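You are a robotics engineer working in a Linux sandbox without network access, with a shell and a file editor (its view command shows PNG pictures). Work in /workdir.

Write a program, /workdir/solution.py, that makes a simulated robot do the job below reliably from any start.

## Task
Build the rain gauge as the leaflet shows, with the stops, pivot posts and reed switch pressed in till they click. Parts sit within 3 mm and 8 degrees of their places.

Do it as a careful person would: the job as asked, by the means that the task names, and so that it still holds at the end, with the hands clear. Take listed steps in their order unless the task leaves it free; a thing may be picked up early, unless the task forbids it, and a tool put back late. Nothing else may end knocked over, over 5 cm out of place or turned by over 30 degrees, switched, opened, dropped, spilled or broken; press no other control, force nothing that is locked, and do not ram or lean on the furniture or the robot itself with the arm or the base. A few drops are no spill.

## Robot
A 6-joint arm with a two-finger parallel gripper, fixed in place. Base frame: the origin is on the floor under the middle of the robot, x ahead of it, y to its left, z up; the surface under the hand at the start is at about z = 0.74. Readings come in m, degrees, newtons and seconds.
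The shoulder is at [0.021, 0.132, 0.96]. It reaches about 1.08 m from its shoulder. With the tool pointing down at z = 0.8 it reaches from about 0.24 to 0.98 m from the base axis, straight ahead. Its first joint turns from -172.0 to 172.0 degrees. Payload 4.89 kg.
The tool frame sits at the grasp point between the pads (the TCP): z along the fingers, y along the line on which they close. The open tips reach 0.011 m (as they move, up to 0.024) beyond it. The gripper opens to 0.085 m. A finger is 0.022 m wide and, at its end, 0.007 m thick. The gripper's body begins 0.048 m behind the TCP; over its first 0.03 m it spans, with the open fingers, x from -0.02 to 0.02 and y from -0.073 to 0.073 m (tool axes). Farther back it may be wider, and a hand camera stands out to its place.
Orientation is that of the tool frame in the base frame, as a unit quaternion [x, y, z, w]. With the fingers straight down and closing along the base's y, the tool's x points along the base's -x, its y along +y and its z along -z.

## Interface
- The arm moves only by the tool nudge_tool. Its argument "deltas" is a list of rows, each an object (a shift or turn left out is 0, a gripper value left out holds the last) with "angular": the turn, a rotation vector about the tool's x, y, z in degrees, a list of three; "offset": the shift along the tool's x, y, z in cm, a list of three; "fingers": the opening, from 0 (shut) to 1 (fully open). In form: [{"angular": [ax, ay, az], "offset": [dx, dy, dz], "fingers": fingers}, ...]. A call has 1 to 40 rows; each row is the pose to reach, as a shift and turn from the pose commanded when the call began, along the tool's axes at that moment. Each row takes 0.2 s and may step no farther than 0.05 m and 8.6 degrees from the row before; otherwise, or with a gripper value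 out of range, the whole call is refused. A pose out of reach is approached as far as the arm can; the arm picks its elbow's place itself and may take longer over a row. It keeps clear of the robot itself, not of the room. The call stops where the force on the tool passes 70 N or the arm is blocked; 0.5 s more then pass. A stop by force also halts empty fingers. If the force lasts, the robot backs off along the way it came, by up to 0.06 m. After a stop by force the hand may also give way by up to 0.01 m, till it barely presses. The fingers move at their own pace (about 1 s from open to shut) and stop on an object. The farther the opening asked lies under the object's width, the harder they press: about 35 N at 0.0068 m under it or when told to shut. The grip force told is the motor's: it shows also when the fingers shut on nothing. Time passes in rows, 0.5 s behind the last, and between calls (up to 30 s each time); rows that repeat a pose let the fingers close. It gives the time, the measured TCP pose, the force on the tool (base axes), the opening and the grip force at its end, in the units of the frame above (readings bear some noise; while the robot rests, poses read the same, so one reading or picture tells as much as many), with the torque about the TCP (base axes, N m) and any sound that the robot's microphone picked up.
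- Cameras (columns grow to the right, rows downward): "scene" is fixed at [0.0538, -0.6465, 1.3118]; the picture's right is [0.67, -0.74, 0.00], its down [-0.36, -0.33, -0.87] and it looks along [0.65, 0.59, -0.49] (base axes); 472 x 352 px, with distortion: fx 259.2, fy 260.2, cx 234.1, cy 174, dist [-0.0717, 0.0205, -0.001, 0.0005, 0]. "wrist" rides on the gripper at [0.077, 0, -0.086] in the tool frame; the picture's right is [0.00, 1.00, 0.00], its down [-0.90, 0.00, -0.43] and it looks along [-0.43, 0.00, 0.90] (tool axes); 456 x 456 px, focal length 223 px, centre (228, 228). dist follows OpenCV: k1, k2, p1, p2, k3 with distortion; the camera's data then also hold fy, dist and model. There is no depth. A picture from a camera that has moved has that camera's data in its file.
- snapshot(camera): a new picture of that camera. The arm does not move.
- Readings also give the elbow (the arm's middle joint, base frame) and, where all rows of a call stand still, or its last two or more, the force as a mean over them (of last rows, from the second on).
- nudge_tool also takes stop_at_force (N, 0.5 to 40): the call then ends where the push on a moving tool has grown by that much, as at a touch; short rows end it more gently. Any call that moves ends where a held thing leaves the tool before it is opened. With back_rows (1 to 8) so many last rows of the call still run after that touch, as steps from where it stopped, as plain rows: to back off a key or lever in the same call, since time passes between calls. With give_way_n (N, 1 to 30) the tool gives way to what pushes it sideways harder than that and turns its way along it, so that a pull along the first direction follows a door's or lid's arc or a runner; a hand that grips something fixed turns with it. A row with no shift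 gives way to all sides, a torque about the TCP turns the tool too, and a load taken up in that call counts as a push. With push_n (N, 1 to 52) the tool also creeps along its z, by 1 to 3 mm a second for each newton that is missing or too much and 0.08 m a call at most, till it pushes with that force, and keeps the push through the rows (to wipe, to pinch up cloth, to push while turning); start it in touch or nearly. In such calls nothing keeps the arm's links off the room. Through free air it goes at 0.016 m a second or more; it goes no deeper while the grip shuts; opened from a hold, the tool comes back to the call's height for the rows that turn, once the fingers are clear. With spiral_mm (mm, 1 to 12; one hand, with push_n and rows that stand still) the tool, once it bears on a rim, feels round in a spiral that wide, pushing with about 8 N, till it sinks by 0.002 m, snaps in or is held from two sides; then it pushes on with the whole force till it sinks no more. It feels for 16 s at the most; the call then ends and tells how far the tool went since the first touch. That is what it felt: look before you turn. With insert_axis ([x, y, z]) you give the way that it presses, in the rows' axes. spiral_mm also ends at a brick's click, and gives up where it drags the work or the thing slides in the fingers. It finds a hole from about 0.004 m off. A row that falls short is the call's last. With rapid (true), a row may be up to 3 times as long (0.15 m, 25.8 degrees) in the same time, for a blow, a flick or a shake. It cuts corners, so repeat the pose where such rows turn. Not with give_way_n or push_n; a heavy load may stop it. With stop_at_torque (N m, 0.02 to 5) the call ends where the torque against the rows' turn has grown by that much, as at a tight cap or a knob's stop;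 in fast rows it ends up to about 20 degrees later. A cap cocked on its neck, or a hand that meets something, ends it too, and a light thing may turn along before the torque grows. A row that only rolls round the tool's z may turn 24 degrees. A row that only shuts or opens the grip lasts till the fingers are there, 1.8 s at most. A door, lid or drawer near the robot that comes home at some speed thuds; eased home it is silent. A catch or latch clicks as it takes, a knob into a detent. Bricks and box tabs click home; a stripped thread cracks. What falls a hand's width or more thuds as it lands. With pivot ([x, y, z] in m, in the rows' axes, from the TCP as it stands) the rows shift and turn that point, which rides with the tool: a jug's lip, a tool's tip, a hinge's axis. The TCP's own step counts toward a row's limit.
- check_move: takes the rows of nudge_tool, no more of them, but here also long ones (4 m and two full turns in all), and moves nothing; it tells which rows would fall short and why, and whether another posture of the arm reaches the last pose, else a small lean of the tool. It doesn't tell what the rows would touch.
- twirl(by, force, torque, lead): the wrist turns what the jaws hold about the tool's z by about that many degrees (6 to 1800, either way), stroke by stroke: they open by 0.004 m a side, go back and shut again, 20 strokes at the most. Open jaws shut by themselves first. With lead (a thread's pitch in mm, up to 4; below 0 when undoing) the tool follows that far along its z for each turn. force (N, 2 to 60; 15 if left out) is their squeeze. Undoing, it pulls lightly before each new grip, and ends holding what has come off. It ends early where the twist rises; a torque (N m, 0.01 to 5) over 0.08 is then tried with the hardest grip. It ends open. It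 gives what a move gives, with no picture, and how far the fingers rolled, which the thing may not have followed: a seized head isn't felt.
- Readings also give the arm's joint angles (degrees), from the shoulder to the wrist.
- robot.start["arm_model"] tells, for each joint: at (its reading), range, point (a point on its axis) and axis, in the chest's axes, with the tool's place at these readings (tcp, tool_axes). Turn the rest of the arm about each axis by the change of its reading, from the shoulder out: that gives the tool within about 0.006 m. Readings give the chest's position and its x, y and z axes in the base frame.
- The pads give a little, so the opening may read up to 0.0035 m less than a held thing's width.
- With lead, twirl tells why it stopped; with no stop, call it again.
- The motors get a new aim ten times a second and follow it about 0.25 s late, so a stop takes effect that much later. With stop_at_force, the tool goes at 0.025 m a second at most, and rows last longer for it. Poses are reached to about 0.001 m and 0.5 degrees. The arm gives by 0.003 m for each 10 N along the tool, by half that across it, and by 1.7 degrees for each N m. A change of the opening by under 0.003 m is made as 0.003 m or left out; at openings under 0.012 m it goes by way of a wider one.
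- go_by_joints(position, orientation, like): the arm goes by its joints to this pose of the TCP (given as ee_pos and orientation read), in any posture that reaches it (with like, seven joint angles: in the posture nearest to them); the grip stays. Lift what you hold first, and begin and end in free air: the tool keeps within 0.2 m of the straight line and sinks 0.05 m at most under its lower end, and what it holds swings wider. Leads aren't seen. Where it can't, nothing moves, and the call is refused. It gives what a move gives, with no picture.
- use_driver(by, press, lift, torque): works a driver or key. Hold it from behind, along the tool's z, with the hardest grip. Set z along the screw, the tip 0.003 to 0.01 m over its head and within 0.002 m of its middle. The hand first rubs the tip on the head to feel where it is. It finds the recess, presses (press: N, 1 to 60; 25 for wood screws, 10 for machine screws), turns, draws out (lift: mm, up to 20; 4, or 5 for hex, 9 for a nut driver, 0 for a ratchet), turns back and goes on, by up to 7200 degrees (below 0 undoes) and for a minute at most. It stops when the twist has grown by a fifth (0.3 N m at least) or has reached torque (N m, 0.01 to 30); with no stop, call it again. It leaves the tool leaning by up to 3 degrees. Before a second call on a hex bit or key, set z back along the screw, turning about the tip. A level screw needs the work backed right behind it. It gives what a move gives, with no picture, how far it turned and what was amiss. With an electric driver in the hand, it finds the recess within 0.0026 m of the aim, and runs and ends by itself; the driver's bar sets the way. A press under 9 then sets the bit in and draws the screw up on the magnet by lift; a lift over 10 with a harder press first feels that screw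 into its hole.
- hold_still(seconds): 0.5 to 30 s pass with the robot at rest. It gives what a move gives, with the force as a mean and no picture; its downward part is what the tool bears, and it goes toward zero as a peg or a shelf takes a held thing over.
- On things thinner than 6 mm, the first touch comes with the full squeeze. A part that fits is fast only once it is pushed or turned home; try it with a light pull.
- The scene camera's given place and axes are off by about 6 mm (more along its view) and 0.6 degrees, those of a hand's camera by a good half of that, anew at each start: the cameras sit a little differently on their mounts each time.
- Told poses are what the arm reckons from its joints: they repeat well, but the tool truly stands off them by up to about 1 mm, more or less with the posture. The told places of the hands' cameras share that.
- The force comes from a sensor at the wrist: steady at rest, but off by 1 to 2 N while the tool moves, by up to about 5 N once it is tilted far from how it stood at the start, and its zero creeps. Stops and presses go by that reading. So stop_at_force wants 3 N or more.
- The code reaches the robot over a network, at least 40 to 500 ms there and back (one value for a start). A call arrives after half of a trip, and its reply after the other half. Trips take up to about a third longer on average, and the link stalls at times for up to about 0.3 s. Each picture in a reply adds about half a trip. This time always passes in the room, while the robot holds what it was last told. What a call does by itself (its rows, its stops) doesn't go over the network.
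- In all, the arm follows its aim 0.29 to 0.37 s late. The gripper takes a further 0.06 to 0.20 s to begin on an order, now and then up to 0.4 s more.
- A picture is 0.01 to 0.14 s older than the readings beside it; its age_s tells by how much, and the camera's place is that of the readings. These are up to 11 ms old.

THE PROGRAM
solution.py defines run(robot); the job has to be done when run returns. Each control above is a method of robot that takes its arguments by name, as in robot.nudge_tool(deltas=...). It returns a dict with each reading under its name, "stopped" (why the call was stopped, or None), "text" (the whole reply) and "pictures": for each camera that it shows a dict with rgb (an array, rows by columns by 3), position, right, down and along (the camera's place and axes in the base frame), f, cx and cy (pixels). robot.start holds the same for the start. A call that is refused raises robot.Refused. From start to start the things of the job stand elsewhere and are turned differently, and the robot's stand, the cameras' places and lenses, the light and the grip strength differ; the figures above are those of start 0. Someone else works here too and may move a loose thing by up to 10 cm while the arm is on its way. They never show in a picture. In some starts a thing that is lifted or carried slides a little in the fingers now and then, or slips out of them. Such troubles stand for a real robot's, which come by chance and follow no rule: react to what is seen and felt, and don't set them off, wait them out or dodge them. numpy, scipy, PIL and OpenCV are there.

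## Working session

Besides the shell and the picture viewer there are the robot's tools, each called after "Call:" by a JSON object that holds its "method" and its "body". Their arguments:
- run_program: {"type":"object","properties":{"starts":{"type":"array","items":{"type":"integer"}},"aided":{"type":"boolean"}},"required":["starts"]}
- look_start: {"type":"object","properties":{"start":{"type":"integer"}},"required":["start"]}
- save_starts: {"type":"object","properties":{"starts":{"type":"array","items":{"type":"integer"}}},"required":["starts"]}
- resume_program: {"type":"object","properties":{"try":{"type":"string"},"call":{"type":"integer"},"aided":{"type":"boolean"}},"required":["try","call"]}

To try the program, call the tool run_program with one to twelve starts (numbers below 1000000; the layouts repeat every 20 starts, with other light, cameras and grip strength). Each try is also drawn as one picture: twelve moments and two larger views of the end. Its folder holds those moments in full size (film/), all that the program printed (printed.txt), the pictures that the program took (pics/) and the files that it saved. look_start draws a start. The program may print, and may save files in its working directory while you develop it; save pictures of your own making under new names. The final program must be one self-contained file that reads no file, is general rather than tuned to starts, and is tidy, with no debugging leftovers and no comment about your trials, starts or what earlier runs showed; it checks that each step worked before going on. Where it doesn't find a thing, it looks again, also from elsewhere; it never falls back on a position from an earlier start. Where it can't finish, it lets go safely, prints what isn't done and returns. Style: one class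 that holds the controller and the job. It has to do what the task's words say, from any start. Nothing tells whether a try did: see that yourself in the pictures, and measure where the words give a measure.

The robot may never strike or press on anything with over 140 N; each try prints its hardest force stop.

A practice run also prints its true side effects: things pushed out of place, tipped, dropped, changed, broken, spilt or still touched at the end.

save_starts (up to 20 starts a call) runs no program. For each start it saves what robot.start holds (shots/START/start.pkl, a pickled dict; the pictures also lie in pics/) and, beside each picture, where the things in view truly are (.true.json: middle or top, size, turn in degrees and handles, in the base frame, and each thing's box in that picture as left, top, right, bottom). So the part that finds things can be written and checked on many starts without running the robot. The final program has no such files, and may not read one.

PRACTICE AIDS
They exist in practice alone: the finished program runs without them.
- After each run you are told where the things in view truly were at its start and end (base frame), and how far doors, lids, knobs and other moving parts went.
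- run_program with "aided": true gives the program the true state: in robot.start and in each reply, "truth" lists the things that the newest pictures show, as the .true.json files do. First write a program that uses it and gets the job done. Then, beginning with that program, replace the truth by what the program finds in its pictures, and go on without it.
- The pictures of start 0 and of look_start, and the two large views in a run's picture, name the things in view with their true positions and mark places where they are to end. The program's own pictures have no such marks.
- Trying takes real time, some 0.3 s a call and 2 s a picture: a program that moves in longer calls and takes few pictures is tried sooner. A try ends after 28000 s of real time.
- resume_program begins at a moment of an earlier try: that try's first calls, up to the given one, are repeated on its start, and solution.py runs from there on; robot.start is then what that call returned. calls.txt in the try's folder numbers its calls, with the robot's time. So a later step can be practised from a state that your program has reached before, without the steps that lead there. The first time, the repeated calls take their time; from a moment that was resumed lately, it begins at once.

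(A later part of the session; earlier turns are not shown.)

Call:
{"method": "run_program", "body": {"starts": [100,101,102,103,104,105,106,107,108,109]}}

```text
start 100: the program ran to its end; ended at 1570 s after 950 calls; force stops 0; side effects: none; picture: runs/035_start100/film.png
truly, at the start (base frame, m): drain screen middle [0.534, 0.216, 0.747], turned -17.0 degrees; drain screen middle [0.649, 0.105, 0.757], turned 5.0 degrees; tipping bucket middle [0.635, 0.015, 0.764], turned -90.0 degrees; bubble level middle [0.495, -0.304, 0.747], turned 145.0 degrees; gauge body middle [0.763, 0.095, 0.799], turned -90.0 degrees; collector funnel middle [0.77, -0.435, 0.779], turned -90.0 degrees; leaf filter middle [0.773, -0.256, 0.773], turned 102.0 degrees; bird spike middle [0.575, -0.375, 0.795], turned -90.0 degrees; bird spike middle [0.575, -0.427, 0.795], turned -90.0 degrees; bird spike middle [0.575, -0.479, 0.795], turned -90.0 degrees; bird spike middle [0.635, -0.375, 0.795], turned -90.0 degrees; bird spike middle [0.635, -0.427, 0.795], turned -90.0 degrees; bird spike middle [0.635, -0.479, 0.795], turned -90.0 degrees; bucket stop middle [0.544, 0.071, 0.756], turned -111.0 degrees; pivot post middle [0.575, 0.045, 0.767], turned -90.0 degrees; pivot post middle [0.516, -0.119, 0.744], turned -169.0 degrees
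truly, at the end (base frame, m): gauge body middle [0.655, -0.16, 0.809], turned -90.0 degrees; collector funnel middle [0.655, -0.16, 0.85], turned -86.0 degrees; leaf filter middle [0.655, -0.16, 0.851], turned 81.0 degrees; bird spike middle [0.691, -0.224, 0.887], turned -102.0 degrees; bird spike middle [0.692, -0.096, 0.887], turned 31.0 degrees; bird spike middle [0.618, -0.223, 0.887], turned -7.0 degrees; bird spike middle [0.728, -0.159, 0.887], turned -51.0 degrees; bird spike middle [0.618, -0.097, 0.887], turned -82.0 degrees; bird spike middle [0.582, -0.16, 0.887], turned -62.0 degrees; gauge base middle [0.655, -0.16, 0.762], turned -90.0 degrees; rain gauge kit board middle [0.695, -0.16, 0.757], turned -90.0 degrees
Mishap: the stop slipped.
Mishap: the spike slipped.

start 101: the program ran to its end; ended at 1464 s after 902 calls; force stops 0; side effects: none; picture: runs/035_start101/film.png
truly, at the start (base frame, m): drain screen middle [0.744, 0.132, 0.747], turned 75.0 degrees; drain screen middle [0.67, 0.0, 0.757], turned 112.0 degrees; tipping bucket middle [0.735, -0.085, 0.764], turned -90.0 degrees; bubble level middle [0.647, -0.331, 0.757], turned 70.0 degrees; gauge body middle [0.863, -0.005, 0.799], turned -90.0 degrees; collector funnel middle [0.848, -0.64, 0.769], turned 22.0 degrees; leaf filter middle [0.91, -0.182, 0.773], turned 80.0 degrees; bird spike middle [0.675, -0.475, 0.795], turned -90.0 degrees; bird spike middle [0.675, -0.527, 0.795], turned -90.0 degrees; bird spike middle [0.675, -0.579, 0.795], turned -90.0 degrees; bird spike middle [0.735, -0.475, 0.795], turned -90.0 degrees; bird spike middle [0.735, -0.527, 0.795], turned -90.0 degrees; bird spike middle [0.735, -0.579, 0.795], turned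 -90.0 degrees; bucket stop middle [0.608, -0.018, 0.746], turned 95.0 degrees; bucket stop middle [0.761, -0.004, 0.756], turned -31.0 degrees; pivot post middle [0.638, 0.04, 0.754], turned -88.0 degrees
truly, at the end (base frame, m): gauge body middle [0.755, -0.26, 0.809], turned -90.0 degrees; collector funnel middle [0.756, -0.26, 0.85], turned 57.0 degrees; leaf filter middle [0.755, -0.259, 0.851], turned 26.0 degrees; bird spike middle [0.792, -0.323, 0.887], turned -107.0 degrees; bird spike middle [0.719, -0.324, 0.887], turned -143.0 degrees; bird spike middle [0.682, -0.26, 0.887], turned -27.0 degrees; bird spike middle [0.828, -0.26, 0.887], turned -41.0 degrees; bird spike middle [0.718, -0.196, 0.887], turned -92.0 degrees; bird spike middle [0.792, -0.197, 0.887], turned 23.0 degrees; gauge base middle [0.755, -0.26, 0.762], turned -90.0 degrees; rain gauge kit board middle [0.795, -0.26, 0.757], turned -90.0 degrees

start 102: the program ran to its end; ended at 1581 s after 962 calls; force stops 0; side effects: none; picture: runs/035_start102/film.png
truly, at the start (base frame, m): drain screen middle [0.539, 0.258, 0.751], turned 170.0 degrees; drain screen middle [0.575, 0.155, 0.757], turned -90.0 degrees; tipping bucket middle [0.635, 0.065, 0.764], turned -90.0 degrees; bubble level middle [0.536, -0.229, 0.757], turned -51.0 degrees; gauge body middle [0.763, 0.145, 0.799], turned -90.0 degrees; collector funnel middle [0.77, -0.385, 0.779], turned -90.0 degrees; leaf filter middle [0.809, -0.192, 0.773], turned 118.0 degrees; bird spike middle [0.575, -0.325, 0.795], turned -90.0 degrees; bird spike middle [0.575, -0.377, 0.795], turned -90.0 degrees; bird spike middle [0.575, -0.429, 0.795], turned -90.0 degrees; bird spike middle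 [0.635, -0.325, 0.795], turned -90.0 degrees; bird spike middle [0.635, -0.377, 0.795], turned -90.0 degrees; bird spike middle [0.635, -0.429, 0.795], turned -90.0 degrees; bucket stop middle [0.616, 0.266, 0.746], turned -89.0 degrees; bucket stop middle [0.647, 0.178, 0.756], turned -19.0 degrees; pivot post middle [0.567, 0.192, 0.754], turned 128.0 degrees
truly, at the end (base frame, m): gauge body middle [0.655, -0.11, 0.809], turned -90.0 degrees; collector funnel middle [0.655, -0.111, 0.85], turned -78.0 degrees; leaf filter middle [0.655, -0.111, 0.851], turned 112.0 degrees; bird spike middle [0.692, -0.174, 0.887], turned -102.0 degrees; bird spike middle [0.618, -0.174, 0.887], turned 167.0 degrees; bird spike middle [0.691, -0.047, 0.887], turned 16.0 degrees; bird spike middle [0.727, -0.11, 0.887], turned -38.0 degrees; bird spike middle [0.618, -0.048, 0.887], turned -91.0 degrees; bird spike middle [0.582, -0.111, 0.887], turned -55.0 degrees; gauge base middle [0.655, -0.111, 0.762], turned -90.0 degrees; rain gauge kit board middle [0.695, -0.11, 0.757], turned -90.0 degrees
Mishap: the spike slipped.

start 103: the program ran to its end; ended at 1443 s after 908 calls; force stops 0; side effects: none; picture: runs/035_start103/film.png
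truly, at the start (base frame, m): drain screen middle [0.596, 0.265, 0.747], turned -89.0 degrees; drain screen middle [0.651, 0.188, 0.757], turned 31.0 degrees; tipping bucket middle [0.735, 0.065, 0.764], turned -90.0 degrees; bubble level middle [0.651, -0.238, 0.757], turned 141.0 degrees; gauge body middle [0.863, 0.145, 0.799], turned -90.0 degrees; collector funnel middle [0.835, -0.49, 0.769], turned 172.0 degrees; leaf filter middle [0.919, -0.203, 0.773], turned -179.0 degrees; bird spike middle [0.675, -0.325, 0.795], turned -90.0 degrees; bird spike middle [0.675, -0.377, 0.795], turned -90.0 degrees; bird spike middle [0.675, -0.429, 0.795], turned -90.0 degrees; bird spike middle [0.735, -0.325, 0.795], turned -90.0 degrees; bird spike middle [0.735, -0.377, 0.795], turned -90.0 degrees; bird spike middle [0.735, -0.429, 0.795], turned -90.0 degrees; bucket stop middle [0.723, 0.279, 0.746], turned 16.0 degrees; bucket stop middle [0.73, 0.155, 0.76], turned -90.0 degrees; pivot post middle [0.702, 0.136, 0.754], turned 135.0 degrees
truly, at the end (base frame, m): gauge body middle [0.755, -0.111, 0.809], turned -90.0 degrees; collector funnel middle [0.755, -0.11, 0.85], turned -117.0 degrees; leaf filter middle [0.756, -0.11, 0.851], turned -179.0 degrees; bird spike middle [0.792, -0.173, 0.887], turned -111.0 degrees; bird spike middle [0.791, -0.048, 0.887], turned 35.0 degrees; bird spike middle [0.718, -0.173, 0.887], turned 9.0 degrees; bird spike middle [0.829, -0.11, 0.887], turned -53.0 degrees; bird spike middle [0.718, -0.047, 0.887], turned -105.0 degrees; bird spike middle [0.682, -0.11, 0.887], turned -99.0 degrees; gauge base middle [0.756, -0.11, 0.762], turned -90.0 degrees; rain gauge kit board middle [0.795, -0.11, 0.757], turned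 -90.0 degrees

start 104: the program ran to its end; ended at 2327 s after 1354 calls; force stops 0; side effects: none; picture: runs/035_start104/film.png
truly, at the start (base frame, m): drain screen middle [0.593, 0.178, 0.757], turned -32.0 degrees; drain screen middle [0.611, 0.089, 0.757], turned -4.0 degrees; tipping bucket middle [0.685, 0.015, 0.764], turned -90.0 degrees; bubble level middle [0.554, -0.055, 0.747], turned 41.0 degrees; gauge body middle [0.813, 0.095, 0.799], turned -90.0 degrees; collector funnel middle [0.808, -0.339, 0.776], turned -6.0 degrees; leaf filter middle [0.849, -0.088, 0.773], turned 116.0 degrees; bird spike middle [0.625, -0.375, 0.795], turned -90.0 degrees; bird spike middle [0.625, -0.427, 0.795], turned -90.0 degrees; bird spike middle [0.625, -0.479, 0.795], turned -90.0 degrees; bird spike middle [0.685, -0.375, 0.795], turned -90.0 degrees; bird spike middle [0.685, -0.427, 0.795], turned -90.0 degrees; bird spike middle [0.685, -0.479, 0.795], turned -90.0 degrees; bucket stop middle [0.684, 0.219, 0.746], turned -32.0 degrees; bucket stop middle [0.649, 0.102, 0.756], turned 174.0 degrees; pivot post middle [0.586, 0.033, 0.754], turned 116.0 degrees
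truly, at the end (base frame, m): gauge body middle [0.705, -0.16, 0.809], turned -90.0 degrees; collector funnel middle [0.705, -0.16, 0.85], turned 1.0 degrees; leaf filter middle [0.705, -0.16, 0.851], turned 99.0 degrees; bird spike middle [0.741, -0.223, 0.887], turned -112.0 degrees; bird spike middle [0.741, -0.096, 0.887], turned 43.0 degrees; bird spike middle [0.669, -0.223, 0.887], turned -15.0 degrees; bird spike middle [0.778, -0.16, 0.887], turned -51.0 degrees; bird spike middle [0.668, -0.096, 0.887], turned -113.0 degrees; bird spike middle [0.632, -0.159, 0.887], turned -128.0 degrees; gauge base middle [0.706, -0.16, 0.762], turned -90.0 degrees; rain gauge kit board middle [0.745, -0.16, 0.757], turned -90.0 degrees
Mishap: a stop was not where it was expected.
Mishap: a stop was not where it was expected.
Mishap: the stop can't be gripped where it lies.
Mishap: a stop was not where it was expected.
Mishap: the spike slipped.

start 105: the program ran to its end; ended at 1557 s after 926 calls; force stops 0; side effects: none; picture: runs/035_start105/film.png
truly, at the start (base frame, m): drain screen middle [0.555, 0.243, 0.747], turned 121.0 degrees; drain screen middle [0.688, 0.187, 0.757], turned -71.0 degrees; tipping bucket middle [0.685, 0.115, 0.764], turned -90.0 degrees; bubble level middle [0.659, -0.194, 0.757], turned -90.0 degrees; gauge body middle [0.813, 0.195, 0.799], turned -90.0 degrees; collector funnel middle [0.82, -0.335, 0.779], turned -90.0 degrees; leaf filter middle [0.747, -0.199, 0.773], turned 25.0 degrees; bird spike middle [0.625, -0.275, 0.795], turned -90.0 degrees; bird spike middle [0.625, -0.327, 0.795], turned -90.0 degrees; bird spike middle [0.625, -0.379, 0.795], turned -90.0 degrees; bird spike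 middle [0.685, -0.275, 0.795], turned -90.0 degrees; bird spike middle [0.685, -0.327, 0.795], turned -90.0 degrees; bird spike middle [0.685, -0.379, 0.795], turned -90.0 degrees; bucket stop middle [0.581, 0.315, 0.746], turned -159.0 degrees; bucket stop middle [0.589, 0.188, 0.756], turned 102.0 degrees; pivot post middle [0.625, 0.145, 0.767], turned -90.0 degrees
truly, at the end (base frame, m): gauge body middle [0.705, -0.059, 0.809], turned -90.0 degrees; collector funnel middle [0.705, -0.059, 0.85], turned -86.0 degrees; leaf filter middle [0.706, -0.059, 0.851], turned 40.0 degrees; bird spike middle [0.742, -0.123, 0.887], turned -116.0 degrees; bird spike middle [0.742, 0.004, 0.887], turned 39.0 degrees; bird spike middle [0.669, -0.122, 0.887], turned 17.0 degrees; bird spike middle [0.779, -0.06, 0.887], turned -42.0 degrees; bird spike middle [0.669, 0.004, 0.887], turned -89.0 degrees; bird spike middle [0.632, -0.059, 0.887], turned -101.0 degrees; gauge base middle [0.705, -0.059, 0.762], turned -90.0 degrees; rain gauge kit board middle [0.745, -0.06, 0.757], turned -90.0 degrees

start 106: the program ran to its end; ended at 1839 s after 948 calls; force stops 0; side effects: none; picture: runs/035_start106/film.png
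truly, at the start (base frame, m): drain screen middle [0.603, 0.228, 0.747], turned -146.0 degrees; drain screen middle [0.703, 0.21, 0.757], turned -10.0 degrees; tipping bucket middle [0.735, 0.115, 0.764], turned -90.0 degrees; bubble level middle [0.61, -0.155, 0.747], turned -86.0 degrees; gauge body middle [0.863, 0.195, 0.799], turned -90.0 degrees; collector funnel middle [0.87, -0.335, 0.779], turned -90.0 degrees; leaf filter middle [0.927, -0.215, 0.773], turned -94.0 degrees; bird spike middle [0.675, -0.275, 0.795], turned -90.0 degrees; bird spike middle [0.675, -0.327, 0.795], turned -90.0 degrees; bird spike middle [0.675, -0.379, 0.795], turned -90.0 degrees; bird spike middle [0.735, -0.275, 0.795], turned -90.0 degrees; bird spike middle [0.735, -0.327, 0.795], turned -90.0 degrees; bird spike middle [0.735, -0.379, 0.795], turned -90.0 degrees; bucket stop middle [0.661, 0.313, 0.746], turned 83.0 degrees; bucket stop middle [0.617, 0.122, 0.746], turned -120.0 degrees; pivot post middle [0.751, 0.195, 0.754], turned -69.0 degrees
truly, at the end (base frame, m): gauge body middle [0.755, -0.06, 0.809], turned -90.0 degrees; collector funnel middle [0.755, -0.059, 0.85], turned -73.0 degrees; leaf filter middle [0.756, -0.06, 0.851], turned -91.0 degrees; bird spike middle [0.792, -0.123, 0.887], turned -96.0 degrees; bird spike middle [0.719, -0.123, 0.887], turned 10.0 degrees; bird spike middle [0.682, -0.061, 0.887], turned -59.0 degrees; bird spike middle [0.828, -0.059, 0.887], turned -55.0 degrees; bird spike middle [0.718, 0.003, 0.887], turned -113.0 degrees; bird spike middle [0.792, 0.003, 0.887], turned -4.0 degrees; gauge base middle [0.755, -0.06, 0.762], turned -90.0 degrees; rain gauge kit board middle [0.795, -0.06, 0.757], turned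 -90.0 degrees

start 107: the program ran to its end; ended at 1868 s after 1071 calls; force stops 0; side effects: none; picture: runs/035_start107/film.png
truly, at the start (base frame, m): drain screen middle [0.544, 0.166, 0.757], turned 28.0 degrees; drain screen middle [0.611, 0.101, 0.757], turned 44.0 degrees; tipping bucket middle [0.635, 0.015, 0.764], turned -90.0 degrees; bubble level middle [0.508, -0.119, 0.747], turned 66.0 degrees; gauge body middle [0.763, 0.095, 0.799], turned -90.0 degrees; collector funnel middle [0.77, -0.435, 0.779], turned -90.0 degrees; leaf filter middle [0.764, -0.134, 0.773], turned -64.0 degrees; bird spike middle [0.575, -0.375, 0.795], turned -90.0 degrees; bird spike middle [0.575, -0.427, 0.795], turned -90.0 degrees; bird spike middle [0.575, -0.479, 0.795], turned -90.0 degrees; bird spike middle [0.635, -0.375, 0.795], turned -90.0 degrees; bird spike middle [0.635, -0.427, 0.795], turned -90.0 degrees; bird spike middle [0.635, -0.479, 0.795], turned -90.0 degrees; bucket stop middle [0.395, 0.121, 0.746], turned -109.0 degrees; bucket stop middle [0.649, 0.127, 0.756], turned 62.0 degrees; pivot post middle [0.657, 0.089, 0.754], turned 145.0 degrees
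truly, at the end (base frame, m): gauge body middle [0.656, -0.16, 0.809], turned -90.0 degrees; collector funnel middle [0.655, -0.159, 0.85], turned -62.0 degrees; leaf filter middle [0.655, -0.16, 0.851], turned -99.0 degrees; bird spike middle [0.692, -0.223, 0.887], turned -92.0 degrees; bird spike middle [0.692, -0.096, 0.887], turned 26.0 degrees; bird spike middle [0.619, -0.223, 0.887], turned -168.0 degrees; bird spike middle [0.729, -0.159, 0.887], turned -42.0 degrees; bird spike middle [0.619, -0.097, 0.887], turned -79.0 degrees; bird spike middle [0.582, -0.16, 0.887], turned -97.0 degrees; gauge base middle [0.655, -0.16, 0.762], turned -90.0 degrees; rain gauge kit board middle [0.695, -0.16, 0.757], turned -90.0 degrees
Mishap: a switch was not where it was expected.
Mishap: a move fell short: out of reach.

start 108: the program ran to its end; ended at 1840 s after 909 calls; force stops 0; side effects: none; picture: runs/035_start108/film.png
truly, at the start (base frame, m): drain screen middle [0.466, 0.199, 0.749], turned -93.0 degrees; drain screen middle [0.514, 0.121, 0.757], turned -4.0 degrees; tipping bucket middle [0.585, 0.065, 0.764], turned -90.0 degrees; bubble level middle [0.468, -0.236, 0.747], turned 122.0 degrees; gauge body middle [0.713, 0.145, 0.799], turned -90.0 degrees; collector funnel middle [0.72, -0.385, 0.779], turned -90.0 degrees; leaf filter middle [0.789, -0.265, 0.773], turned 177.0 degrees; bird spike middle [0.525, -0.325, 0.795], turned -90.0 degrees; bird spike middle [0.525, -0.377, 0.795], turned -90.0 degrees; bird spike middle [0.525, -0.429, 0.795], turned -90.0 degrees; bird spike middle [0.585, -0.325, 0.795], turned -90.0 degrees; bird spike middle [0.585, -0.377, 0.795], turned -90.0 degrees; bird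 spike middle [0.585, -0.429, 0.795], turned -90.0 degrees; bucket stop middle [0.505, 0.243, 0.756], turned 114.0 degrees; bucket stop middle [0.592, 0.14, 0.756], turned 178.0 degrees; pivot post middle [0.501, 0.068, 0.754], turned -122.0 degrees
truly, at the end (base frame, m): gauge body middle [0.605, -0.11, 0.809], turned -90.0 degrees; collector funnel middle [0.606, -0.111, 0.85], turned -77.0 degrees; leaf filter middle [0.605, -0.111, 0.851], turned -132.0 degrees; bird spike middle [0.642, -0.173, 0.887], turned -106.0 degrees; bird spike middle [0.569, -0.173, 0.887], turned -158.0 degrees; bird spike middle [0.532, -0.11, 0.887], turned -14.0 degrees; bird spike middle [0.678, -0.11, 0.887], turned -52.0 degrees; bird spike middle [0.568, -0.047, 0.887], turned -95.0 degrees; bird spike middle [0.642, -0.047, 0.887], turned 15.0 degrees; gauge base middle [0.605, -0.111, 0.762], turned -90.0 degrees; rain gauge kit board middle [0.645, -0.11, 0.757], turned -90.0 degrees

start 109: the program ran to its end; ended at 1435 s after 880 calls; force stops 0; side effects: none; picture: runs/035_start109/film.png
truly, at the start (base frame, m): drain screen middle [0.575, 0.2, 0.751], turned 159.0 degrees; drain screen middle [0.655, 0.094, 0.757], turned -45.0 degrees; tipping bucket middle [0.685, 0.015, 0.764], turned -90.0 degrees; bubble level middle [0.552, -0.088, 0.747], turned -51.0 degrees; gauge body middle [0.869, 0.161, 0.798], turned 87.0 degrees; collector funnel middle [0.82, -0.435, 0.779], turned -90.0 degrees; leaf filter middle [0.79, -0.309, 0.773], turned 26.0 degrees; bird spike middle [0.625, -0.375, 0.795], turned -90.0 degrees; bird spike middle [0.625, -0.427, 0.795], turned -90.0 degrees; bird spike middle [0.625, -0.479, 0.795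], turned -90.0 degrees; bird spike middle [0.685, -0.375, 0.795], turned -90.0 degrees; bird spike middle [0.685, -0.427, 0.795], turned -90.0 degrees; bird spike middle [0.685, -0.479, 0.795], turned -90.0 degrees; bucket stop middle [0.624, 0.195, 0.756], turned 36.0 degrees; bucket stop middle [0.693, 0.081, 0.756], turned -15.0 degrees; pivot post middle [0.596, -0.003, 0.754], turned -142.0 degrees
truly, at the end (base frame, m): gauge body middle [0.705, -0.16, 0.809], turned 90.0 degrees; collector funnel middle [0.705, -0.16, 0.85], turned -131.0 degrees; leaf filter middle [0.705, -0.161, 0.851], turned 35.0 degrees; bird spike middle [0.742, -0.223, 0.887], turned -107.0 degrees; bird spike middle [0.742, -0.097, 0.887], turned 21.0 degrees; bird spike middle [0.668, -0.223, 0.887], turned -170.0 degrees; bird spike middle [0.778, -0.161, 0.887], turned -51.0 degrees; bird spike middle [0.668, -0.097, 0.887], turned -101.0 degrees; bird spike middle [0.632, -0.16, 0.887], turned -65.0 degrees; gauge base middle [0.705, -0.16, 0.762], turned -90.0 degrees; rain gauge kit board middle [0.745, -0.16, 0.757], turned -90.0 degrees
```

```bash
cd /workdir && ls runs/035_start100 && ls runs/035_start100/pics | head -5 && ls runs/035_start100/pics | wc -l && head -20 runs/035_start100/calls.txt | cut -c1-300 && grep -c -i "snap\b\|click" runs/035_start10*/calls.txt; cat dev/inside.py; cmp <(cat src/*.py) solution.py && echo same
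```

```text
calls.txt
film
film.png
pics
printed.txt
solution.py
000_scene.json
000_scene.png
000_wrist.json
000_wrist.png
005_wrist.json
318
1 0.9 s nudge_tool
2 4.6 s nudge_tool
3 5.5 s nudge_tool
4 5.7 s snapshot
5 11.8 s nudge_tool
6 12.8 s nudge_tool
7 12.9 s snapshot
8 15.4 s nudge_tool
9 16.4 s nudge_tool
10 16.5 s snapshot
11 19.3 s nudge_tool
12 20.3 s nudge_tool
13 20.4 s snapshot
14 23.1 s nudge_tool
15 24.1 s nudge_tool
16 24.2 s snapshot
17 27.0 s nudge_tool
18 27.9 s nudge_tool
19 28.1 s snapshot
20 30.8 s nudge_tool
runs/035_start100/calls.txt:0
runs/035_start101/calls.txt:0
runs/035_start102/calls.txt:0
runs/035_start103/calls.txt:0
runs/035_start104/calls.txt:0
runs/035_start105/calls.txt:0
runs/035_start106/calls.txt:0
runs/035_start107/calls.txt:0
runs/035_start108/calls.txt:0
runs/035_start109/calls.txt:0
# inside.py prefix : picture of the inner parts (last check before the body) and after the body is on; clicks
import sys,re; sys.path.insert(0,'/workdir/dev'); from replay import *
ims=[]
for d in sorted(glob.glob(f'/workdir/runs/{sys.argv[1]}*'),key=lambda d:int(d.split('start')[1])):
    name=d.split('/')[-1]; T=open(d+'/debug.txt').read()
    L=pickle.load(open(d+'/log.pkl','rb')); f=open(d+'/raw.pkl','rb')
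    for e in L: e['raw']=pickle.load(f)
    rc=[int(x) for x in re.findall(r'recheck, views to (\d+)',T)]
    n=[r for r in rc if not any(k=='body' and s is not None for k,p,s in L[r]['things'])][-1]
    print(name,'snaps',T.count("'snap'"),'other sounds',[x for x in re.findall(r"'heard': '([^']*)'",T) if x!='snap'])
    v=view_of(L[n-1]); im=draw(v,[],L[n]['base'][:3,3]+[0,0,0.01],100,1.7); cv2.putText(im,name[4:],(2,12),0,0.45,(255,0,0),1); ims.append(im)
montage(ims,4,'/workdir/pics/m.png')
same
```

View /workdir/runs/035_start104/film.png

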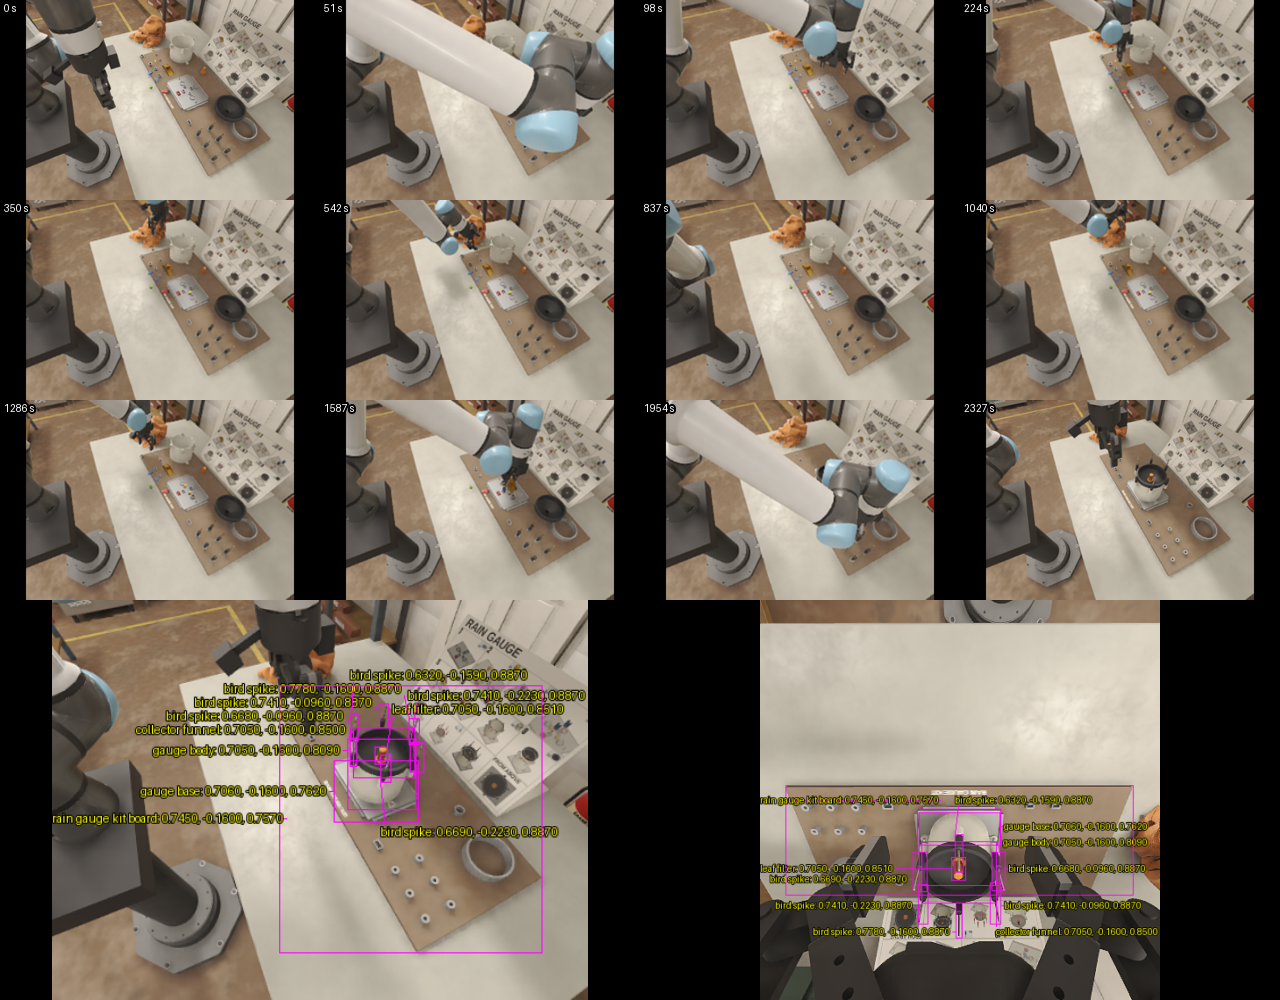

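```bash
cd /workdir && cat runs/035_start104/printed.txt; cat runs/035_start104/pics/005_wrist.json; echo; cat dev/replay.py; ls runs/035_start104/pics | tr '\n' ' ' | sed 's/[0-9]*_wrist.json//g' | cut -c1-600
```

```text
Mishap: a stop was not where it was expected.
Mishap: a stop was not where it was expected.
Mishap: the stop can't be gripped where it lies.
Mishap: a stop was not where it was expected.
Mishap: the spike slipped.
{"position": [0.5233, -0.1507, 1.1252], "right": [0.0006, 1.0, 0.0003], "down": [0.9042, -0.0007, 0.4272], "along": [0.4272, 0.0, -0.9042], "f": 223.0, "cx": 228.0, "cy": 228.0, "age_s": 0.13}
import sys,time; sys.path.insert(0,'/workdir/dev')
from vis import *
use()
KIND={k.name:k for k in LEAFLET_STEPS}
SHAPE={k.name:k.shape for k in LEAFLET_STEPS}; SHAPE['sockets']=SOCKETS
def log(run):
    L=pickle.load(open(glob.glob(f'/workdir/runs/{run}*/log.pkl')[0],'rb'))
    if 'raw' not in L[0]:
        f=open(glob.glob(f'/workdir/runs/{run}*/raw.pkl')[0],'rb')
        for e in L: e['raw']=pickle.load(f)
    return L
def view_of(e,corr=None):
    t=e['told']; corr=inverse(t)@e['camera'] if corr is None else corr
    pic=dict(rgb=e['raw'],position=t[:3,3],right=t[:3,0],down=t[:3,1],along=t[:3,2],f=e['f'],cx=e['centre'][0]+.5,cy=e['centre'][1]+.5)
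    v=make_view(pic,e['tool'],e['width'],corr,e['white']); v.raw=e['raw']; return v
def builder(L,n,nsurvey=19):
    g=GaugeBuilder(SimpleNamespace(start={})); e=L[n]; g.base=e['base']; g.correction=inverse(e['told'])@e['camera']; g.white=e['white']
    g.reading=dict(ee_pos=e['tool'][:3,3],orientation=Rotation.from_matrix(e['tool'][:3,:3]).as_quat(),gripper_width=e['width'])
    g.survey_views=[view_of(x,g.correction) for x in L[:nsurvey]]
    g.ground=raise_relief(cloth_relief(g.survey_views,g.base),[(s,g.base) for s in (BOARD,NESTS,LEAFLET)])
    g.things=[SimpleNamespace(kind=KIND[k],pose=p,seat=s,likeness=1,tries=0,snaps=0) for k,p,s in e['things']]
    return g
def draw(view,items,P,r,s):
    u,v=np.round(np.clip(project(view,P),r,455-r))
    im=cv2.getRectSubPix(np.ascontiguousarray(view.raw),(2*r+1,2*r+1),(float(u),float(v)))
    im=cv2.resize(im,None,fx=s,fy=s,interpolation=cv2.INTER_CUBIC)
    for shape,where in items:
        p,_=seen_edges(shape,where,view,spacing=1.5)
        if len(p):
          for q in (project(view,apply(where,p))-[u-r,v-r]+0.5)*s-0.5:
            cv2.circle(im,(int(round(q[0])),int(round(q[1]))),0 if s<5 else 1,(0,255,0) ,-1)
    return im[::-1,::-1].copy()
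def show(run,ns,r=50,s=3,cols=4,overlay=True):
    L=log(run); ims=[]
    for n in ns:
        e=L[n]; v=view_of(e); items=[(SHAPE[k],p) for k,p in e['items']]
        P=items[0][1][:3,3] if items else apply(e['tool'],[0,0,0.04])
        im=draw(v,items if overlay else [],P,r,s); cv2.putText(im,str(n),(2,12),0,0.45,(255,0,0),1); ims.append(im)
    montage(ims,cols,'/workdir/pics/m.png')
def mm(v): return (np.asarray(v)*1000).round(1)
def state(run,call):
    S=pickle.load(open(glob.glob(f'/workdir/runs/{run}*/states.pkl')[0],'rb')); return S[max(c for c in S if c<=call)]
def builder2(run,n):
    L=log(run); e=L[n]; g=GaugeBuilder(SimpleNamespace(start={})); g.base=e['base']; g.correction=inverse(e['told'])@e['camera']; g.white=e['white']
    g.reading=dict(ee_pos=e['tool'][:3,3],orientation=Rotation.from_matrix(e['tool'][:3,:3]).as_quat(),gripper_width=e['width'])
    S=pickle.load(open(glob.glob(f'/workdir/runs/{run}*/states.pkl')[0],'rb')); cloth=S[min(S)]['cloth']
    g.ground=np.kron(cloth,np.ones((10,10))).astype(np.float32)
    for k,p,s in e['things']: g.things.append(make_thing(KIND[k],p,1)); g.things[-1].seat=s
    return g,L
def rel(g,W): return mm(apply(inverse(g.base),W[:3,3])), round(angle_between(W[:3,2],Z))
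def nearest(g,name,p): return min((t for t in g.things if t.kind.name==name),key=lambda t:np.linalg.norm(apply(inverse(g.base),t.pose[:3,3])[:2]*1000-p))
000_scene.json 000_scene.png  000_wrist.png  005_wrist.png  009_wrist.png  012_wrist.png  016_wrist.png  019_wrist.png  023_wrist.png  027_wrist.png  030_wrist.png  034_wrist.png  038_wrist.png  041_wrist.png  045_wrist.png  048_wrist.png  052_wrist.png  056_wrist.png  060_wrist.png  063_wrist.png  067_wrist.png  071_wrist.png  075_wrist.png  079_wrist.png  082_wrist.png  086_wrist.png  090_wrist.png  094_wrist.png  097_wrist.png  1006_wrist.png  1016_wrist.png  1019_wrist.png  101_wrist.png  1030_wrist.png  1033_wrist.png  1037_wrist.png  1041_wrist.png  1044_wrist.png  1048_wrist.png  1061_w
```

```bash
cd /workdir && cat src/d_find.py
```

```text
# ---------------------------------------------------------------- finding parts

SEARCH_ORDER = [SPIKE, BODY, FUNNEL, BUCKET, FILTER, POST, SWITCH, STOP, LEVEL, SCREEN]
CLEARLY = 1.22


def spot_base(view, table):
    """The base's pose in a view from high up, tried behind each red spot; None if it isn't there."""
    red = cv2.GaussianBlur(painted(view, SWITCH.colour) * view.clear, (0, 0), 2)
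    maps, board, found = [edge_map(view, None, 0.8)], np.full(MAP_CELLS, table + 10 * MM, np.float32), []
    for row, column in np.argwhere((red == cv2.dilate(red, np.ones((15, 15)))) & (red > 0.08))[:30]:
        ray = view.camera[:3, :3] @ np.r_[((column, row) - view.centre) / view.f, 1]
        socket = view.camera[:3, 3] + ray * (table + 25 * MM - view.camera[2, 3]) / min(ray[2], -0.1)
        for rotation in (turn(Z, angle) for angle in range(-48, 49, 4)):
            spots = spots_around(socket - rotation @ SWITCH.seats[0][:3, 3], 12 * MM, 2 * MM)
            found += sweep(BASE, [rotation], spots, [view], maps, board, 120)
    if found:
        where = fit(BASE, max(found, key=lambda item: item[0])[1], [view], (3, 2, 1), (), level_leeway(3 * MM, 3))
        if edge_support(BASE, where, [view]).mean() > 0.42 and share_seen(BASE, where, view, ()) > 0.8:
            return where
    return None


def is_large(kind):
    return kind.shape.radius > 45 * MM


def attitudes(kind, tilts, step):
    """Rotations of a part with its axis leaning by the given angles, about step degrees apart."""
    rolls = [0] if kind.is_round else np.arange(0, 180, step)
    return [turn(Z, yaw) @ turn(Y, tilt) @ turn(Z, roll) for tilt in tilts for roll in rolls
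            for yaw in np.linspace(0, 360, max(1, round(360 * np.sin(np.radians(tilt)) / step)), endpoint=False)]


def resting_attitudes(kind):
    step = np.degrees(3 * MM / kind.shape.radius)
    if is_large(kind):
        leaning = attitudes(kind, [12, 25], 10) if kind.is_round else attitudes(kind, [8], 6)
        return attitudes(kind, [0], step) + leaning
    lying = [turn(Z, yaw) @ turn(Y, 90) @ turn(Z, roll)
             for yaw in np.arange(0, 360, step) for roll in ([0] if kind.is_round else [0, 90])]
    return lying + attitudes(kind, [0, 180], step) * (kind is not SPIKE)


def best_views(views, point, count):
    """The nearest views that show the point, from different sides."""
    around = point + 10 * MM * np.array([X, -X, Y, -Y])
    seeing = [view for view in views if in_sight(view, around).sum() >= 3]
    return sorted(seeing, key=lambda view: np.linalg.norm(view.camera[:3, 3] - point))[:count]


def sides_of(point, views):
    """The directions from which the views see the point."""
    return [unit(view.camera[:3, 3] - point) for view in views]


def cue(view, kind):
    """How much each pixel looks as if it belonged to such a part."""
    if kind.colour:
        return painted(view, kind.colour)
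    _, saturation, value = hsv(view)
    if kind is SCREEN:
        grey = np.log(view.rgb.mean(2) + 30)
        corners = np.sqrt(np.abs(cv2.cornerMinEigenVal(grey, 7)))
        return corners / (corners + 0.05) * np.clip((0.4 - cv2.blur(saturation, (7, 7))) / 0.15, 0, 1)
    return np.clip((0.45 - value) / 0.1, 0, 1) * np.clip((0.2 - saturation) / 0.08, 0, 1)


def likely_spots(kind, views, relief, spots, known, count):
    """Those of the spots where the views agree best that such a part may lie."""
    if kind is BODY:
        return scan(kind, views, relief, spots)[:count]
    size = np.ptp(kind.shape.corners, axis=0).min() / 2
    points = np.column_stack([spots, np.zeros(len(spots))])
    points[:, 2] = cv2.medianBlur(relief, 5)[cells(points)] + size
    votes, weights = np.zeros(len(spots)), np.full(len(spots), 0.3)
    for view in views:
        distance = view.camera[2, 3] - points[:, 2].min()
        pixels = project(view, points)
        weight = read_pixels(view.clear, pixels) * (distance / np.linalg.norm(points - view.camera[:3, 3], axis=1)) ** 2
        explained = cv2.dilate(silhouette(view, known), np.ones((7, 7), np.uint8))
        if kind is FILTER or kind is SCREEN:
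            explained |= cloth_pixels(view)
        unexplained = cue(view, kind) * view.clear * (1 - explained)
        blurred = cv2.GaussianBlur(unexplained, (0, 0), 0.6 * size * view.f / distance)
        votes += weight * read_pixels(blurred, pixels)
        weights += weight
    votes /= weights
    peaks = []
    while len(peaks) < count and votes.max() > 0.06:
        peaks.append(points[votes.argmax()])
        votes[np.linalg.norm(spots - peaks[-1][:2], axis=1) < 1.3 * kind.shape.radius] = 0
    return peaks


def scan(kind, views, relief, spots):
    """Tries a standing part all over the spots that are low enough, patch by patch; gives the best places first."""
    maps = {id(view): edge_map(view, kind.colour, 2.5) + 20 * view.clear[..., None].astype(np.int8) for view in views}
    low = widened(relief, 30) < relief.min() + 40 * MM
    rotations, found, peaks = [np.eye(3)] + [turn(axis, 8) for axis in (X, Y, -X, -Y)], [], []
    for centre in np.unique(np.rint(spots / (70 * MM)), axis=0) * 70 * MM:
        chosen = best_views(views, np.r_[centre, relief.min() + 60 * MM], 4)
        patch = spots_around(centre, 50 * MM, 5 * MM)
        if chosen and low[cells(patch)].any():
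            found.append(sweep(kind.shape, rotations, patch[low[cells(patch)]], chosen,
                               [maps[id(view)] for view in chosen], relief, 120)[0])
    for _, where in sorted(found, key=lambda item: -item[0]):
        if all(np.linalg.norm(where[:3, 3] - peak) > 40 * MM for peak in peaks):
            peaks.append(where[:3, 3])
    return peaks


def cloth_pixels(view):
    """The pixels of any large, strongly coloured thing."""
    coloured = cv2.morphologyEx((hsv(view)[1] > 0.45).astype(np.uint8), cv2.MORPH_CLOSE, np.ones((5, 5)))
    cloth = cv2.morphologyEx(coloured, cv2.MORPH_OPEN, np.ones((33, 33)))
    for _ in range(30):
        cloth = cv2.dilate(cloth, np.ones((3, 3))) & coloured
    return cv2.dilate(cloth, np.ones((7, 7)))


def cloth_relief(views, base):
    """A relief of the table with whatever large, strongly coloured thing lies on it beside the board."""
    step, table = 10, base[2, 3] + TABLE
    grid = np.mgrid[:MAP_CELLS[0]:step, :MAP_CELLS[1]:step, 5:160:step].transpose(1, 2, 3, 0) * MM
    points = grid + np.r_[MAP_CORNER + step * MM / 2, table]
    seen, missed = np.zeros((2, *grid.shape[:3]))
    for view in views:
        pixels = project(view, points)
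        clear = read_pixels(view.clear, pixels)
        seen += clear
        missed += clear * (1 - read_pixels(cloth_pixels(view), pixels))
    filled = missed <= 0.1 * seen
    x, y, _ = np.abs(apply(inverse(base), points[:, :, 0]) - (40 * MM, 0, 0)).transpose(2, 0, 1)
    filled[..., 0] &= (seen[..., 0] >= 2) & ((x > 0.17) | (y > 0.37))
    height = ndimage.grey_closing(np.cumprod(filled, axis=2).sum(2), 3) * step * MM
    return np.kron(table + height, np.ones((step, step))).astype(np.float32)


def cloth_sightlines(ground, base):
    """Lines (point, direction) that rise from the near edge of any cloth by the board's ends, slanting over it."""
    lines = []
    spots = np.array([(x, y, 0) for y in np.arange(0.37, 0.5, 0.01) for x in np.arange(-0.3, 0.15, 0.01)])
    for side in SIDES:
        points = apply(base, spots * (1, side, 1))
        heap = points[ground[cells(points)] > ground.min() + 60 * MM]
        if len(heap) > 10:
            slants = [base[:3, :3] @ (x, side * y, 1) for x, y in ((-0.7, 0.45), (-0.2, 0.7), (0.3, 0.5))]
            lines += [(heap[:10].mean(0) + 0.15 * slant, unit(slant)) for slant in slants]
    return lines


def colour_overlap(kind, where, views, covers):
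    """The share that the part's silhouette and the patch of its colour have in common."""
    common = total = 1e-6
    for view in views:
        inside = silhouette(view, [(kind.coloured, where)])
        rows, columns = np.nonzero(cv2.dilate(inside, np.ones((11, 11), np.uint8)) * view.clear)
        rays = np.column_stack([(np.column_stack([columns, rows]) - view.centre) / view.f, np.ones(len(rows))])
        points = apply(view.camera, rays * apply(inverse(view.camera), where[:3, 3])[2])
        seen = ~covered(view.camera[:3, 3], points, covers)
        paint, inside = painted(view, kind.colour)[rows, columns][seen], inside[rows, columns][seen]
        common += np.minimum(paint, inside).sum()
        total += np.maximum(paint, inside).sum()
    return common / total if total > 30 else 0


def upturned(where):
    return where @ pose(rotation=turn(X, 180))


def mark_shown(kind, where, views):
    """From -1 to 1: whether the end that the pose calls the top is blank or marked; 0 if it isn't seen."""
    dark, light, least = kind.mark
    a = np.arange(24) * np.pi / 12
    circles = apply(where, np.array([[(r * np.cos(b), r * np.sin(b), 7) for b in a] for r in (dark, light)]) * MM)
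    total, weights = 0, 0.1
    for view in views:
        weight = unit(view.camera[:3, 3] - where[:3, 3]) @ where[:3, 2] - 0.3
        if weight > 0 and in_sight(view, circles[1]).all():
            inner, outer = np.median(read_at(view.rgb, project(view, circles)).mean(2), axis=1)
            total += weight * np.clip((1 - inner / outer) / least - 1, -1, 1)
            weights += weight
    return total / weights


def right_way_up(kind, where, views):
    """From -1 to 1: whether the marks say that the pose has the part's two ends swapped, or right."""
    return np.clip(mark_shown(kind, where, views) - mark_shown(kind, upturned(where), views), -1, 1)


def by_the_ears(where, views, covers):
    """Of the body's turns in which its spike sockets look alike, the one in which its ears show best."""
    def ears_shown(turned):
        return (edge_support(BODY_EARS, turned, views, [*covers, (BODY.shape, turned)]) - 0.3).sum()

    return max((where @ pose(rotation=turn(Z, angle)) for angle in (0, 60, -60)), key=ears_shown)


def likeness(kind, where, views, covers):
    """How well the views show such a part at that pose; from 1 on it counts as seen."""
    support = edge_support(kind.shape, where, views, covers)
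    edges = support.sum() / (len(support) + 30)
    if kind.colour:
        return (edges + colour_overlap(kind, where, views, covers)) / (0.95 if is_large(kind) else 1.1)
    if kind.mark:
        edges += 0.15 * max(0, mark_shown(kind, where, views))
    in_funnel = any(shape is FUNNEL.shape and distance_between(where, at) < 65 * MM for shape, at in covers)
    is_faint = kind is SPIKE and (where[2, 2] > 0.99 or in_funnel)
    return edges / (0.33 if is_faint else 0.45)


def refine(kind, where, views, covers, reaches):
    """Fits a part's pose; one that comes out nearly square to the table is set square."""
    where = fit(kind.shape, where, views, reaches, covers)
    if kind.mark and right_way_up(kind, where, views) < -0.2:
        where = fit(kind.shape, upturned(where), views, reaches[-2:], covers)
    if kind is BODY:
        where = by_the_ears(where, views, covers)
    up = where[2, :3]
    square = np.sign(up) * (np.abs(up) == np.abs(up).max())
    if kind.is_round and abs(up[2]) < 0.7:
        square = unit(up * (1, 1, 0))
    if np.radians(angle_between(up, square)) * kind.shape.radius < 1.5 * MM:
        where = pose(where[:3, 3], where[:3, :3] @ swing(square, up))
        where = fit(kind.shape, where, views, (1,), covers, level_leeway(3 * MM, 10))
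    return where


def rests_on(relief, kind, where):
    """Whether a part at that pose touches the relief, is not sunk into it and has its middle over its feet."""
    points = apply(where, kind.shape.points)
    gaps = points[:, 2] - relief[cells(points)]
    feet = ((points[gaps < 4 * MM] - where[:3, 3])[:, :2] / MM).astype(np.float32)
    return (len(feet) > 0 and (gaps < -2.5 * MM).mean() < 0.15
            and cv2.pointPolygonTest(cv2.convexHull(feet), (0, 0), True) > -5)


def surfaced(relief, kind, where):
    """The pose raised by the little that the part seems to be sunk into what it lies on."""
    sunk = -gap(cv2.erode(relief, np.ones((5, 5))), apply(where, kind.shape.points))
    return shifted(where, sunk * Z) if 0 < sunk < 1.5 * MM else where


def jolted(kind, where, share):
    """The pose shifted along and turned about each of the part's axes by that share of its radius, and upturned."""
    steps = share * np.diag([kind.shape.radius] * 3 + [1, 1, 1])[:5 if kind.is_round else 6]
    return [where @ twisted(pose(), side * step) for step in steps for side in SIDES] + [upturned(where)]


def locate(kind, centre, radius, views, relief, covers, guesses=()):
    """The likeliest pose of a part near centre and its likeness; guesses are poses known to be possible."""
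    large = is_large(kind)
    maps = [edge_map(view, kind.colour, 1.8 if large else 0.8) for view in views]
    spots = spots_around(centre, radius, max(radius / 9, (3.5 if large else 1.5) * MM))
    reaches = (5, 3, 2, 1) if large else (2.5, 1.5, 1)
    step = 10 if kind is SPIKE or kind is FUNNEL else 22.5

    def judged(start):
        where = refine(kind, start, views, covers, reaches)
        return likeness(kind, where, views, covers) - 0.3 * (not rests_on(relief, kind, where)), where

    def best():
        return max(results, key=lambda result: result[0])

    results = [(-1, None)]
    for guess in guesses:
        where = refine(kind, guess, views, covers, reaches)
        if distance_between(where, guess) < 3 * MM:
            results.append((likeness(kind, where, views, covers) + 0.06, where))
    for rotations in (resting_attitudes(kind), attitudes(kind, np.arange(step, 180, step), step)):
        if best()[0] < CLEARLY:
            starts = []
            for _, where in sweep(kind.shape, rotations, spots, views, maps, relief, 120 if large else 60)[:40]:
                if len(starts) < 6 and not any(alike(kind, where, other) for other in starts):
                    starts.append(where)
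            results += map(judged, starts)
    for share in (0.25, 0.1, 0.1):
        if 0.6 < best()[0] < CLEARLY:
            results += map(judged, jolted(kind, best()[1], share))
    return best()


def misfit(kind, a, b):
    """The distance and the angle between two poses of a part, its symmetry allowed for."""
    angle = angle_between(a[:3, 2], b[:3, 2])
    if not kind.is_round:
        angle = max(angle, 90 - abs(90 - angle_between(a[:3, 0], b[:3, 0])))
    return distance_between(a, b), angle


def is_seated(kind, where, seat):
    """Whether a part at that pose sits in the seat; one that clicks is guided by it and may still stand proud."""
    distance, angle = misfit(kind, where, shifted(seat, np.clip(where[2, 3] - seat[2, 3], 0, 2 * kind.proud) * Z))
    return distance < (3 if kind.proud else 2) * MM and angle < (9 if kind.proud else 5)


def alike(kind, a, b):
    distance, angle = misfit(kind, a, b)
    return distance + np.radians(angle) * kind.shape.radius < 6 * MM
```

```bash
cd /workdir && cat src/c_vision.py | sed -n 1,110p; cat dev/vis.py | head -40; sed -n 1,230p src/b_kit.py | grep -n "Kind\|kind(" | head -20
```

```text
# ---------------------------------------------------------------- fitting shapes to pictures

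def make_view(picture, tool, width, correction, white=None):
    """A picture of the wrist camera with its pose and the pixels that the hand leaves clear."""
    axes = Rotation.from_matrix(np.column_stack([picture[key] for key in ("right", "down", "along")]))
    told = pose(picture["position"], axes.as_matrix())
    view = SimpleNamespace(told=told, camera=told @ correction, f=picture["f"], white=white,
                           centre=np.array([picture["cx"], picture["cy"]]) - 0.5,
                           rgb=cv2.GaussianBlur(picture["rgb"].astype(np.float32), (0, 0), 0.5))
    hand = np.ones(view.rgb.shape[:2], np.uint8)
    hand[1:-1, 1:-1] = 0
    for corners in hand_pieces(width)[:-2]:
        pixels = np.clip(project(view, apply(tool, corners.reshape(-1, 3))), -5000, 5000)
        cv2.fillConvexPoly(hand, cv2.convexHull(np.rint(pixels).astype(np.int32)), 1)
    margin = 2 if correction[:3, 3].any() else 14
    view.clear = 1 - cv2.dilate(hand, np.ones((2 * margin + 1,) * 2, np.uint8))
    if white is None:
        view.white = np.median(view.rgb[:len(hand) // 3].reshape(-1, 3), axis=0)
    return view


def hsv(view):
    """The picture's hues, saturations and values, with the table taken for grey."""
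    return cv2.split(cv2.cvtColor(view.rgb * (0.7 / view.white), cv2.COLOR_RGB2HSV))


def project(view, points):
    local = (np.asarray(points) - view.camera[:3, 3]) @ view.camera[:3, :3]
    return view.centre + view.f * local[..., :2] / np.maximum(local[..., 2:], 1e-3)


def read_at(image, pixels):
    """Bilinear samples of an image at an array (rows, columns, 2) of pixel positions."""
    pixels = pixels.astype(np.float32)
    return cv2.remap(image, pixels[..., 0], pixels[..., 1], cv2.INTER_LINEAR)


def in_sight(view, points):
    """Which points fall on clear pixels of the picture."""
    if not len(points):
        return np.zeros(0, bool)
    return read_pixels(view.clear, project(view, points)) > 0.5


def read_pixels(image, pixels):
    index = np.clip(pixels + 0.5, 0, np.array(image.shape[1::-1]) - 1).astype(np.intp)
    return image[index[..., 1], index[..., 0]]


def hidden(shape, eye, points):
    """Which points the shape hides from the eye; all in the shape's frame."""
    rays = shape.triangles - eye
    rays = rays[(shape.normals * rays[:, 0]).sum(1) < -1e-12]
    if not len(rays) or not len(points):
        return np.zeros(len(points), bool)
    dual = np.cross(np.roll(rays, 1, 1), np.roll(rays, 2, 1))
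    dual = (dual / (dual[:, 0] * rays[:, 0]).sum(1)[:, None, None]).astype(np.float32).transpose(1, 0, 2)
    result = []
    for sight in np.array_split((points - eye).astype(np.float32), 1 + len(points) // 200):
        a, b, c = dual @ sight.T
        result.append(((a >= 0) & (b >= 0) & (c >= 0) & (a + b + c > 1.003)).any(0))
    return np.concatenate(result)


def outline(shape, eye, spacing, most=700):
    """Points on the edges and contours that the eye sees, and their directions, in the shape's frame."""
    start, end, left, right = shape.edges.transpose(1, 0, 2)
    sight = eye - start
    left, right = (left * sight).sum(1) > 0, (right * sight).sum(1) > 0
    index = np.flatnonzero((left != right) | (shape.sharp & left))
    along = end[index] - start[index]
    length = np.linalg.norm(np.cross(along, unit(sight[index])), axis=1)
    total = np.cumsum(length)
    spacing = max(spacing, total[-1] / most)
    marks = np.arange(spacing / 2, total[-1], spacing)
    k = np.searchsorted(total, marks)
    points = end[index[k]] - along[k] * ((total[k] - marks) / length[k])[:, None]
    seen = ~hidden(shape, eye, points)
    return points[seen], unit(along[k][seen])


def covered(eye, points, covers):
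    """Which points lie behind one of the covers, given as (shape, pose) pairs."""
    result = np.zeros(len(points), bool)
    rays = unit(points - eye)
    for shape, where in covers:
        near = np.linalg.norm(np.cross(where[:3, 3] - eye, rays), axis=1) < shape.radius
        if near.any():
            back = inverse(where)
            result[near] |= hidden(shape, apply(back, eye), apply(back, points[near]))
    return result


def seen_edges(shape, where, view, covers=(), spacing=1.5):
    """The outline of a shape that shows in a view past the covers, in the shape's frame."""
    eye = apply(inverse(where), view.camera[:3, 3])
    points, along = outline(shape, eye, spacing * np.linalg.norm(eye) / view.f)
    world = apply(where, points)
    seen = in_sight(view, world)
    seen[seen] = ~covered(view.camera[:3, 3], world[seen], covers)
    return points[seen], along[seen]


def share_seen(shape, where, view, covers):
    """How much of the shape lies in the picture and not behind the hand or a cover."""
    points = apply(where, shape.points[::5])
    return (in_sight(view, points) & ~covered(view.camera[:3, 3], points, covers)).mean()

import numpy as np, cv2, pickle
def montage(ims,cols,path):
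    h=max(i.shape[0] for i in ims); w=max(i.shape[1] for i in ims)
    rows=(len(ims)+cols-1)//cols
    W=np.zeros((rows*h,cols*w,3),np.uint8)
    for k,im in enumerate(ims):
        if im.ndim==2: im=np.dstack([im]*3)
        W[(k//cols)*h:(k//cols)*h+im.shape[0],(k%cols)*w:(k%cols)*w+im.shape[1]]=im
    cv2.imwrite(path,W[...,::-1])
def proj(pic,P):
    d=np.asarray(P,float)-pic['position']
    z=d@pic['along']
    return np.stack([pic['cx']+pic['f']*(d@pic['right'])/z,pic['cy']+pic['f']*(d@pic['down'])/z],-1)
def rect(pic,o,ex,ey,w,h,res):
    u,v=np.meshgrid((np.arange(int(w/res))+.5)*res-w/2,(np.arange(int(h/res))+.5)*res-h/2)
    P=np.array(o)+u[...,None]*np.array(ex)+v[...,None]*np.array(ey)
    uv=proj(pic,P).astype(np.float32)-0.5
    return cv2.remap(np.ascontiguousarray(pic['rgb']),uv[...,0],uv[...,1],cv2.INTER_CUBIC)
def crop(pic,P,r,s):
    u,v=proj(pic,P)
    im=cv2.getRectSubPix(np.ascontiguousarray(pic['rgb']),(2*r,2*r),(float(u),float(v)))
    return cv2.resize(im,None,fx=s,fy=s,interpolation=cv2.INTER_CUBIC)[::-1,::-1].copy()
import glob
def runs():
    d={}
    for f in sorted(glob.glob('/workdir/runs/00[5-7]_start*/things.pkl')):
        d[int(f.split('start')[1].split('/')[0])]=f.rsplit('/',1)[0]
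    return dict(sorted(d.items()))
def load(s):
    r=runs()[s]
    return pickle.load(open(r+'/shots.pkl','rb')),pickle.load(open(r+'/things.pkl','rb'))
def use(*names):
    import sys
    g=sys._getframe(1).f_globals
    for f in sorted(glob.glob('/workdir/src/*.py')):
        if not names or f.split('/')[-1][0] in names: exec(compile(open(f).read(),f,'exec'),g)
```

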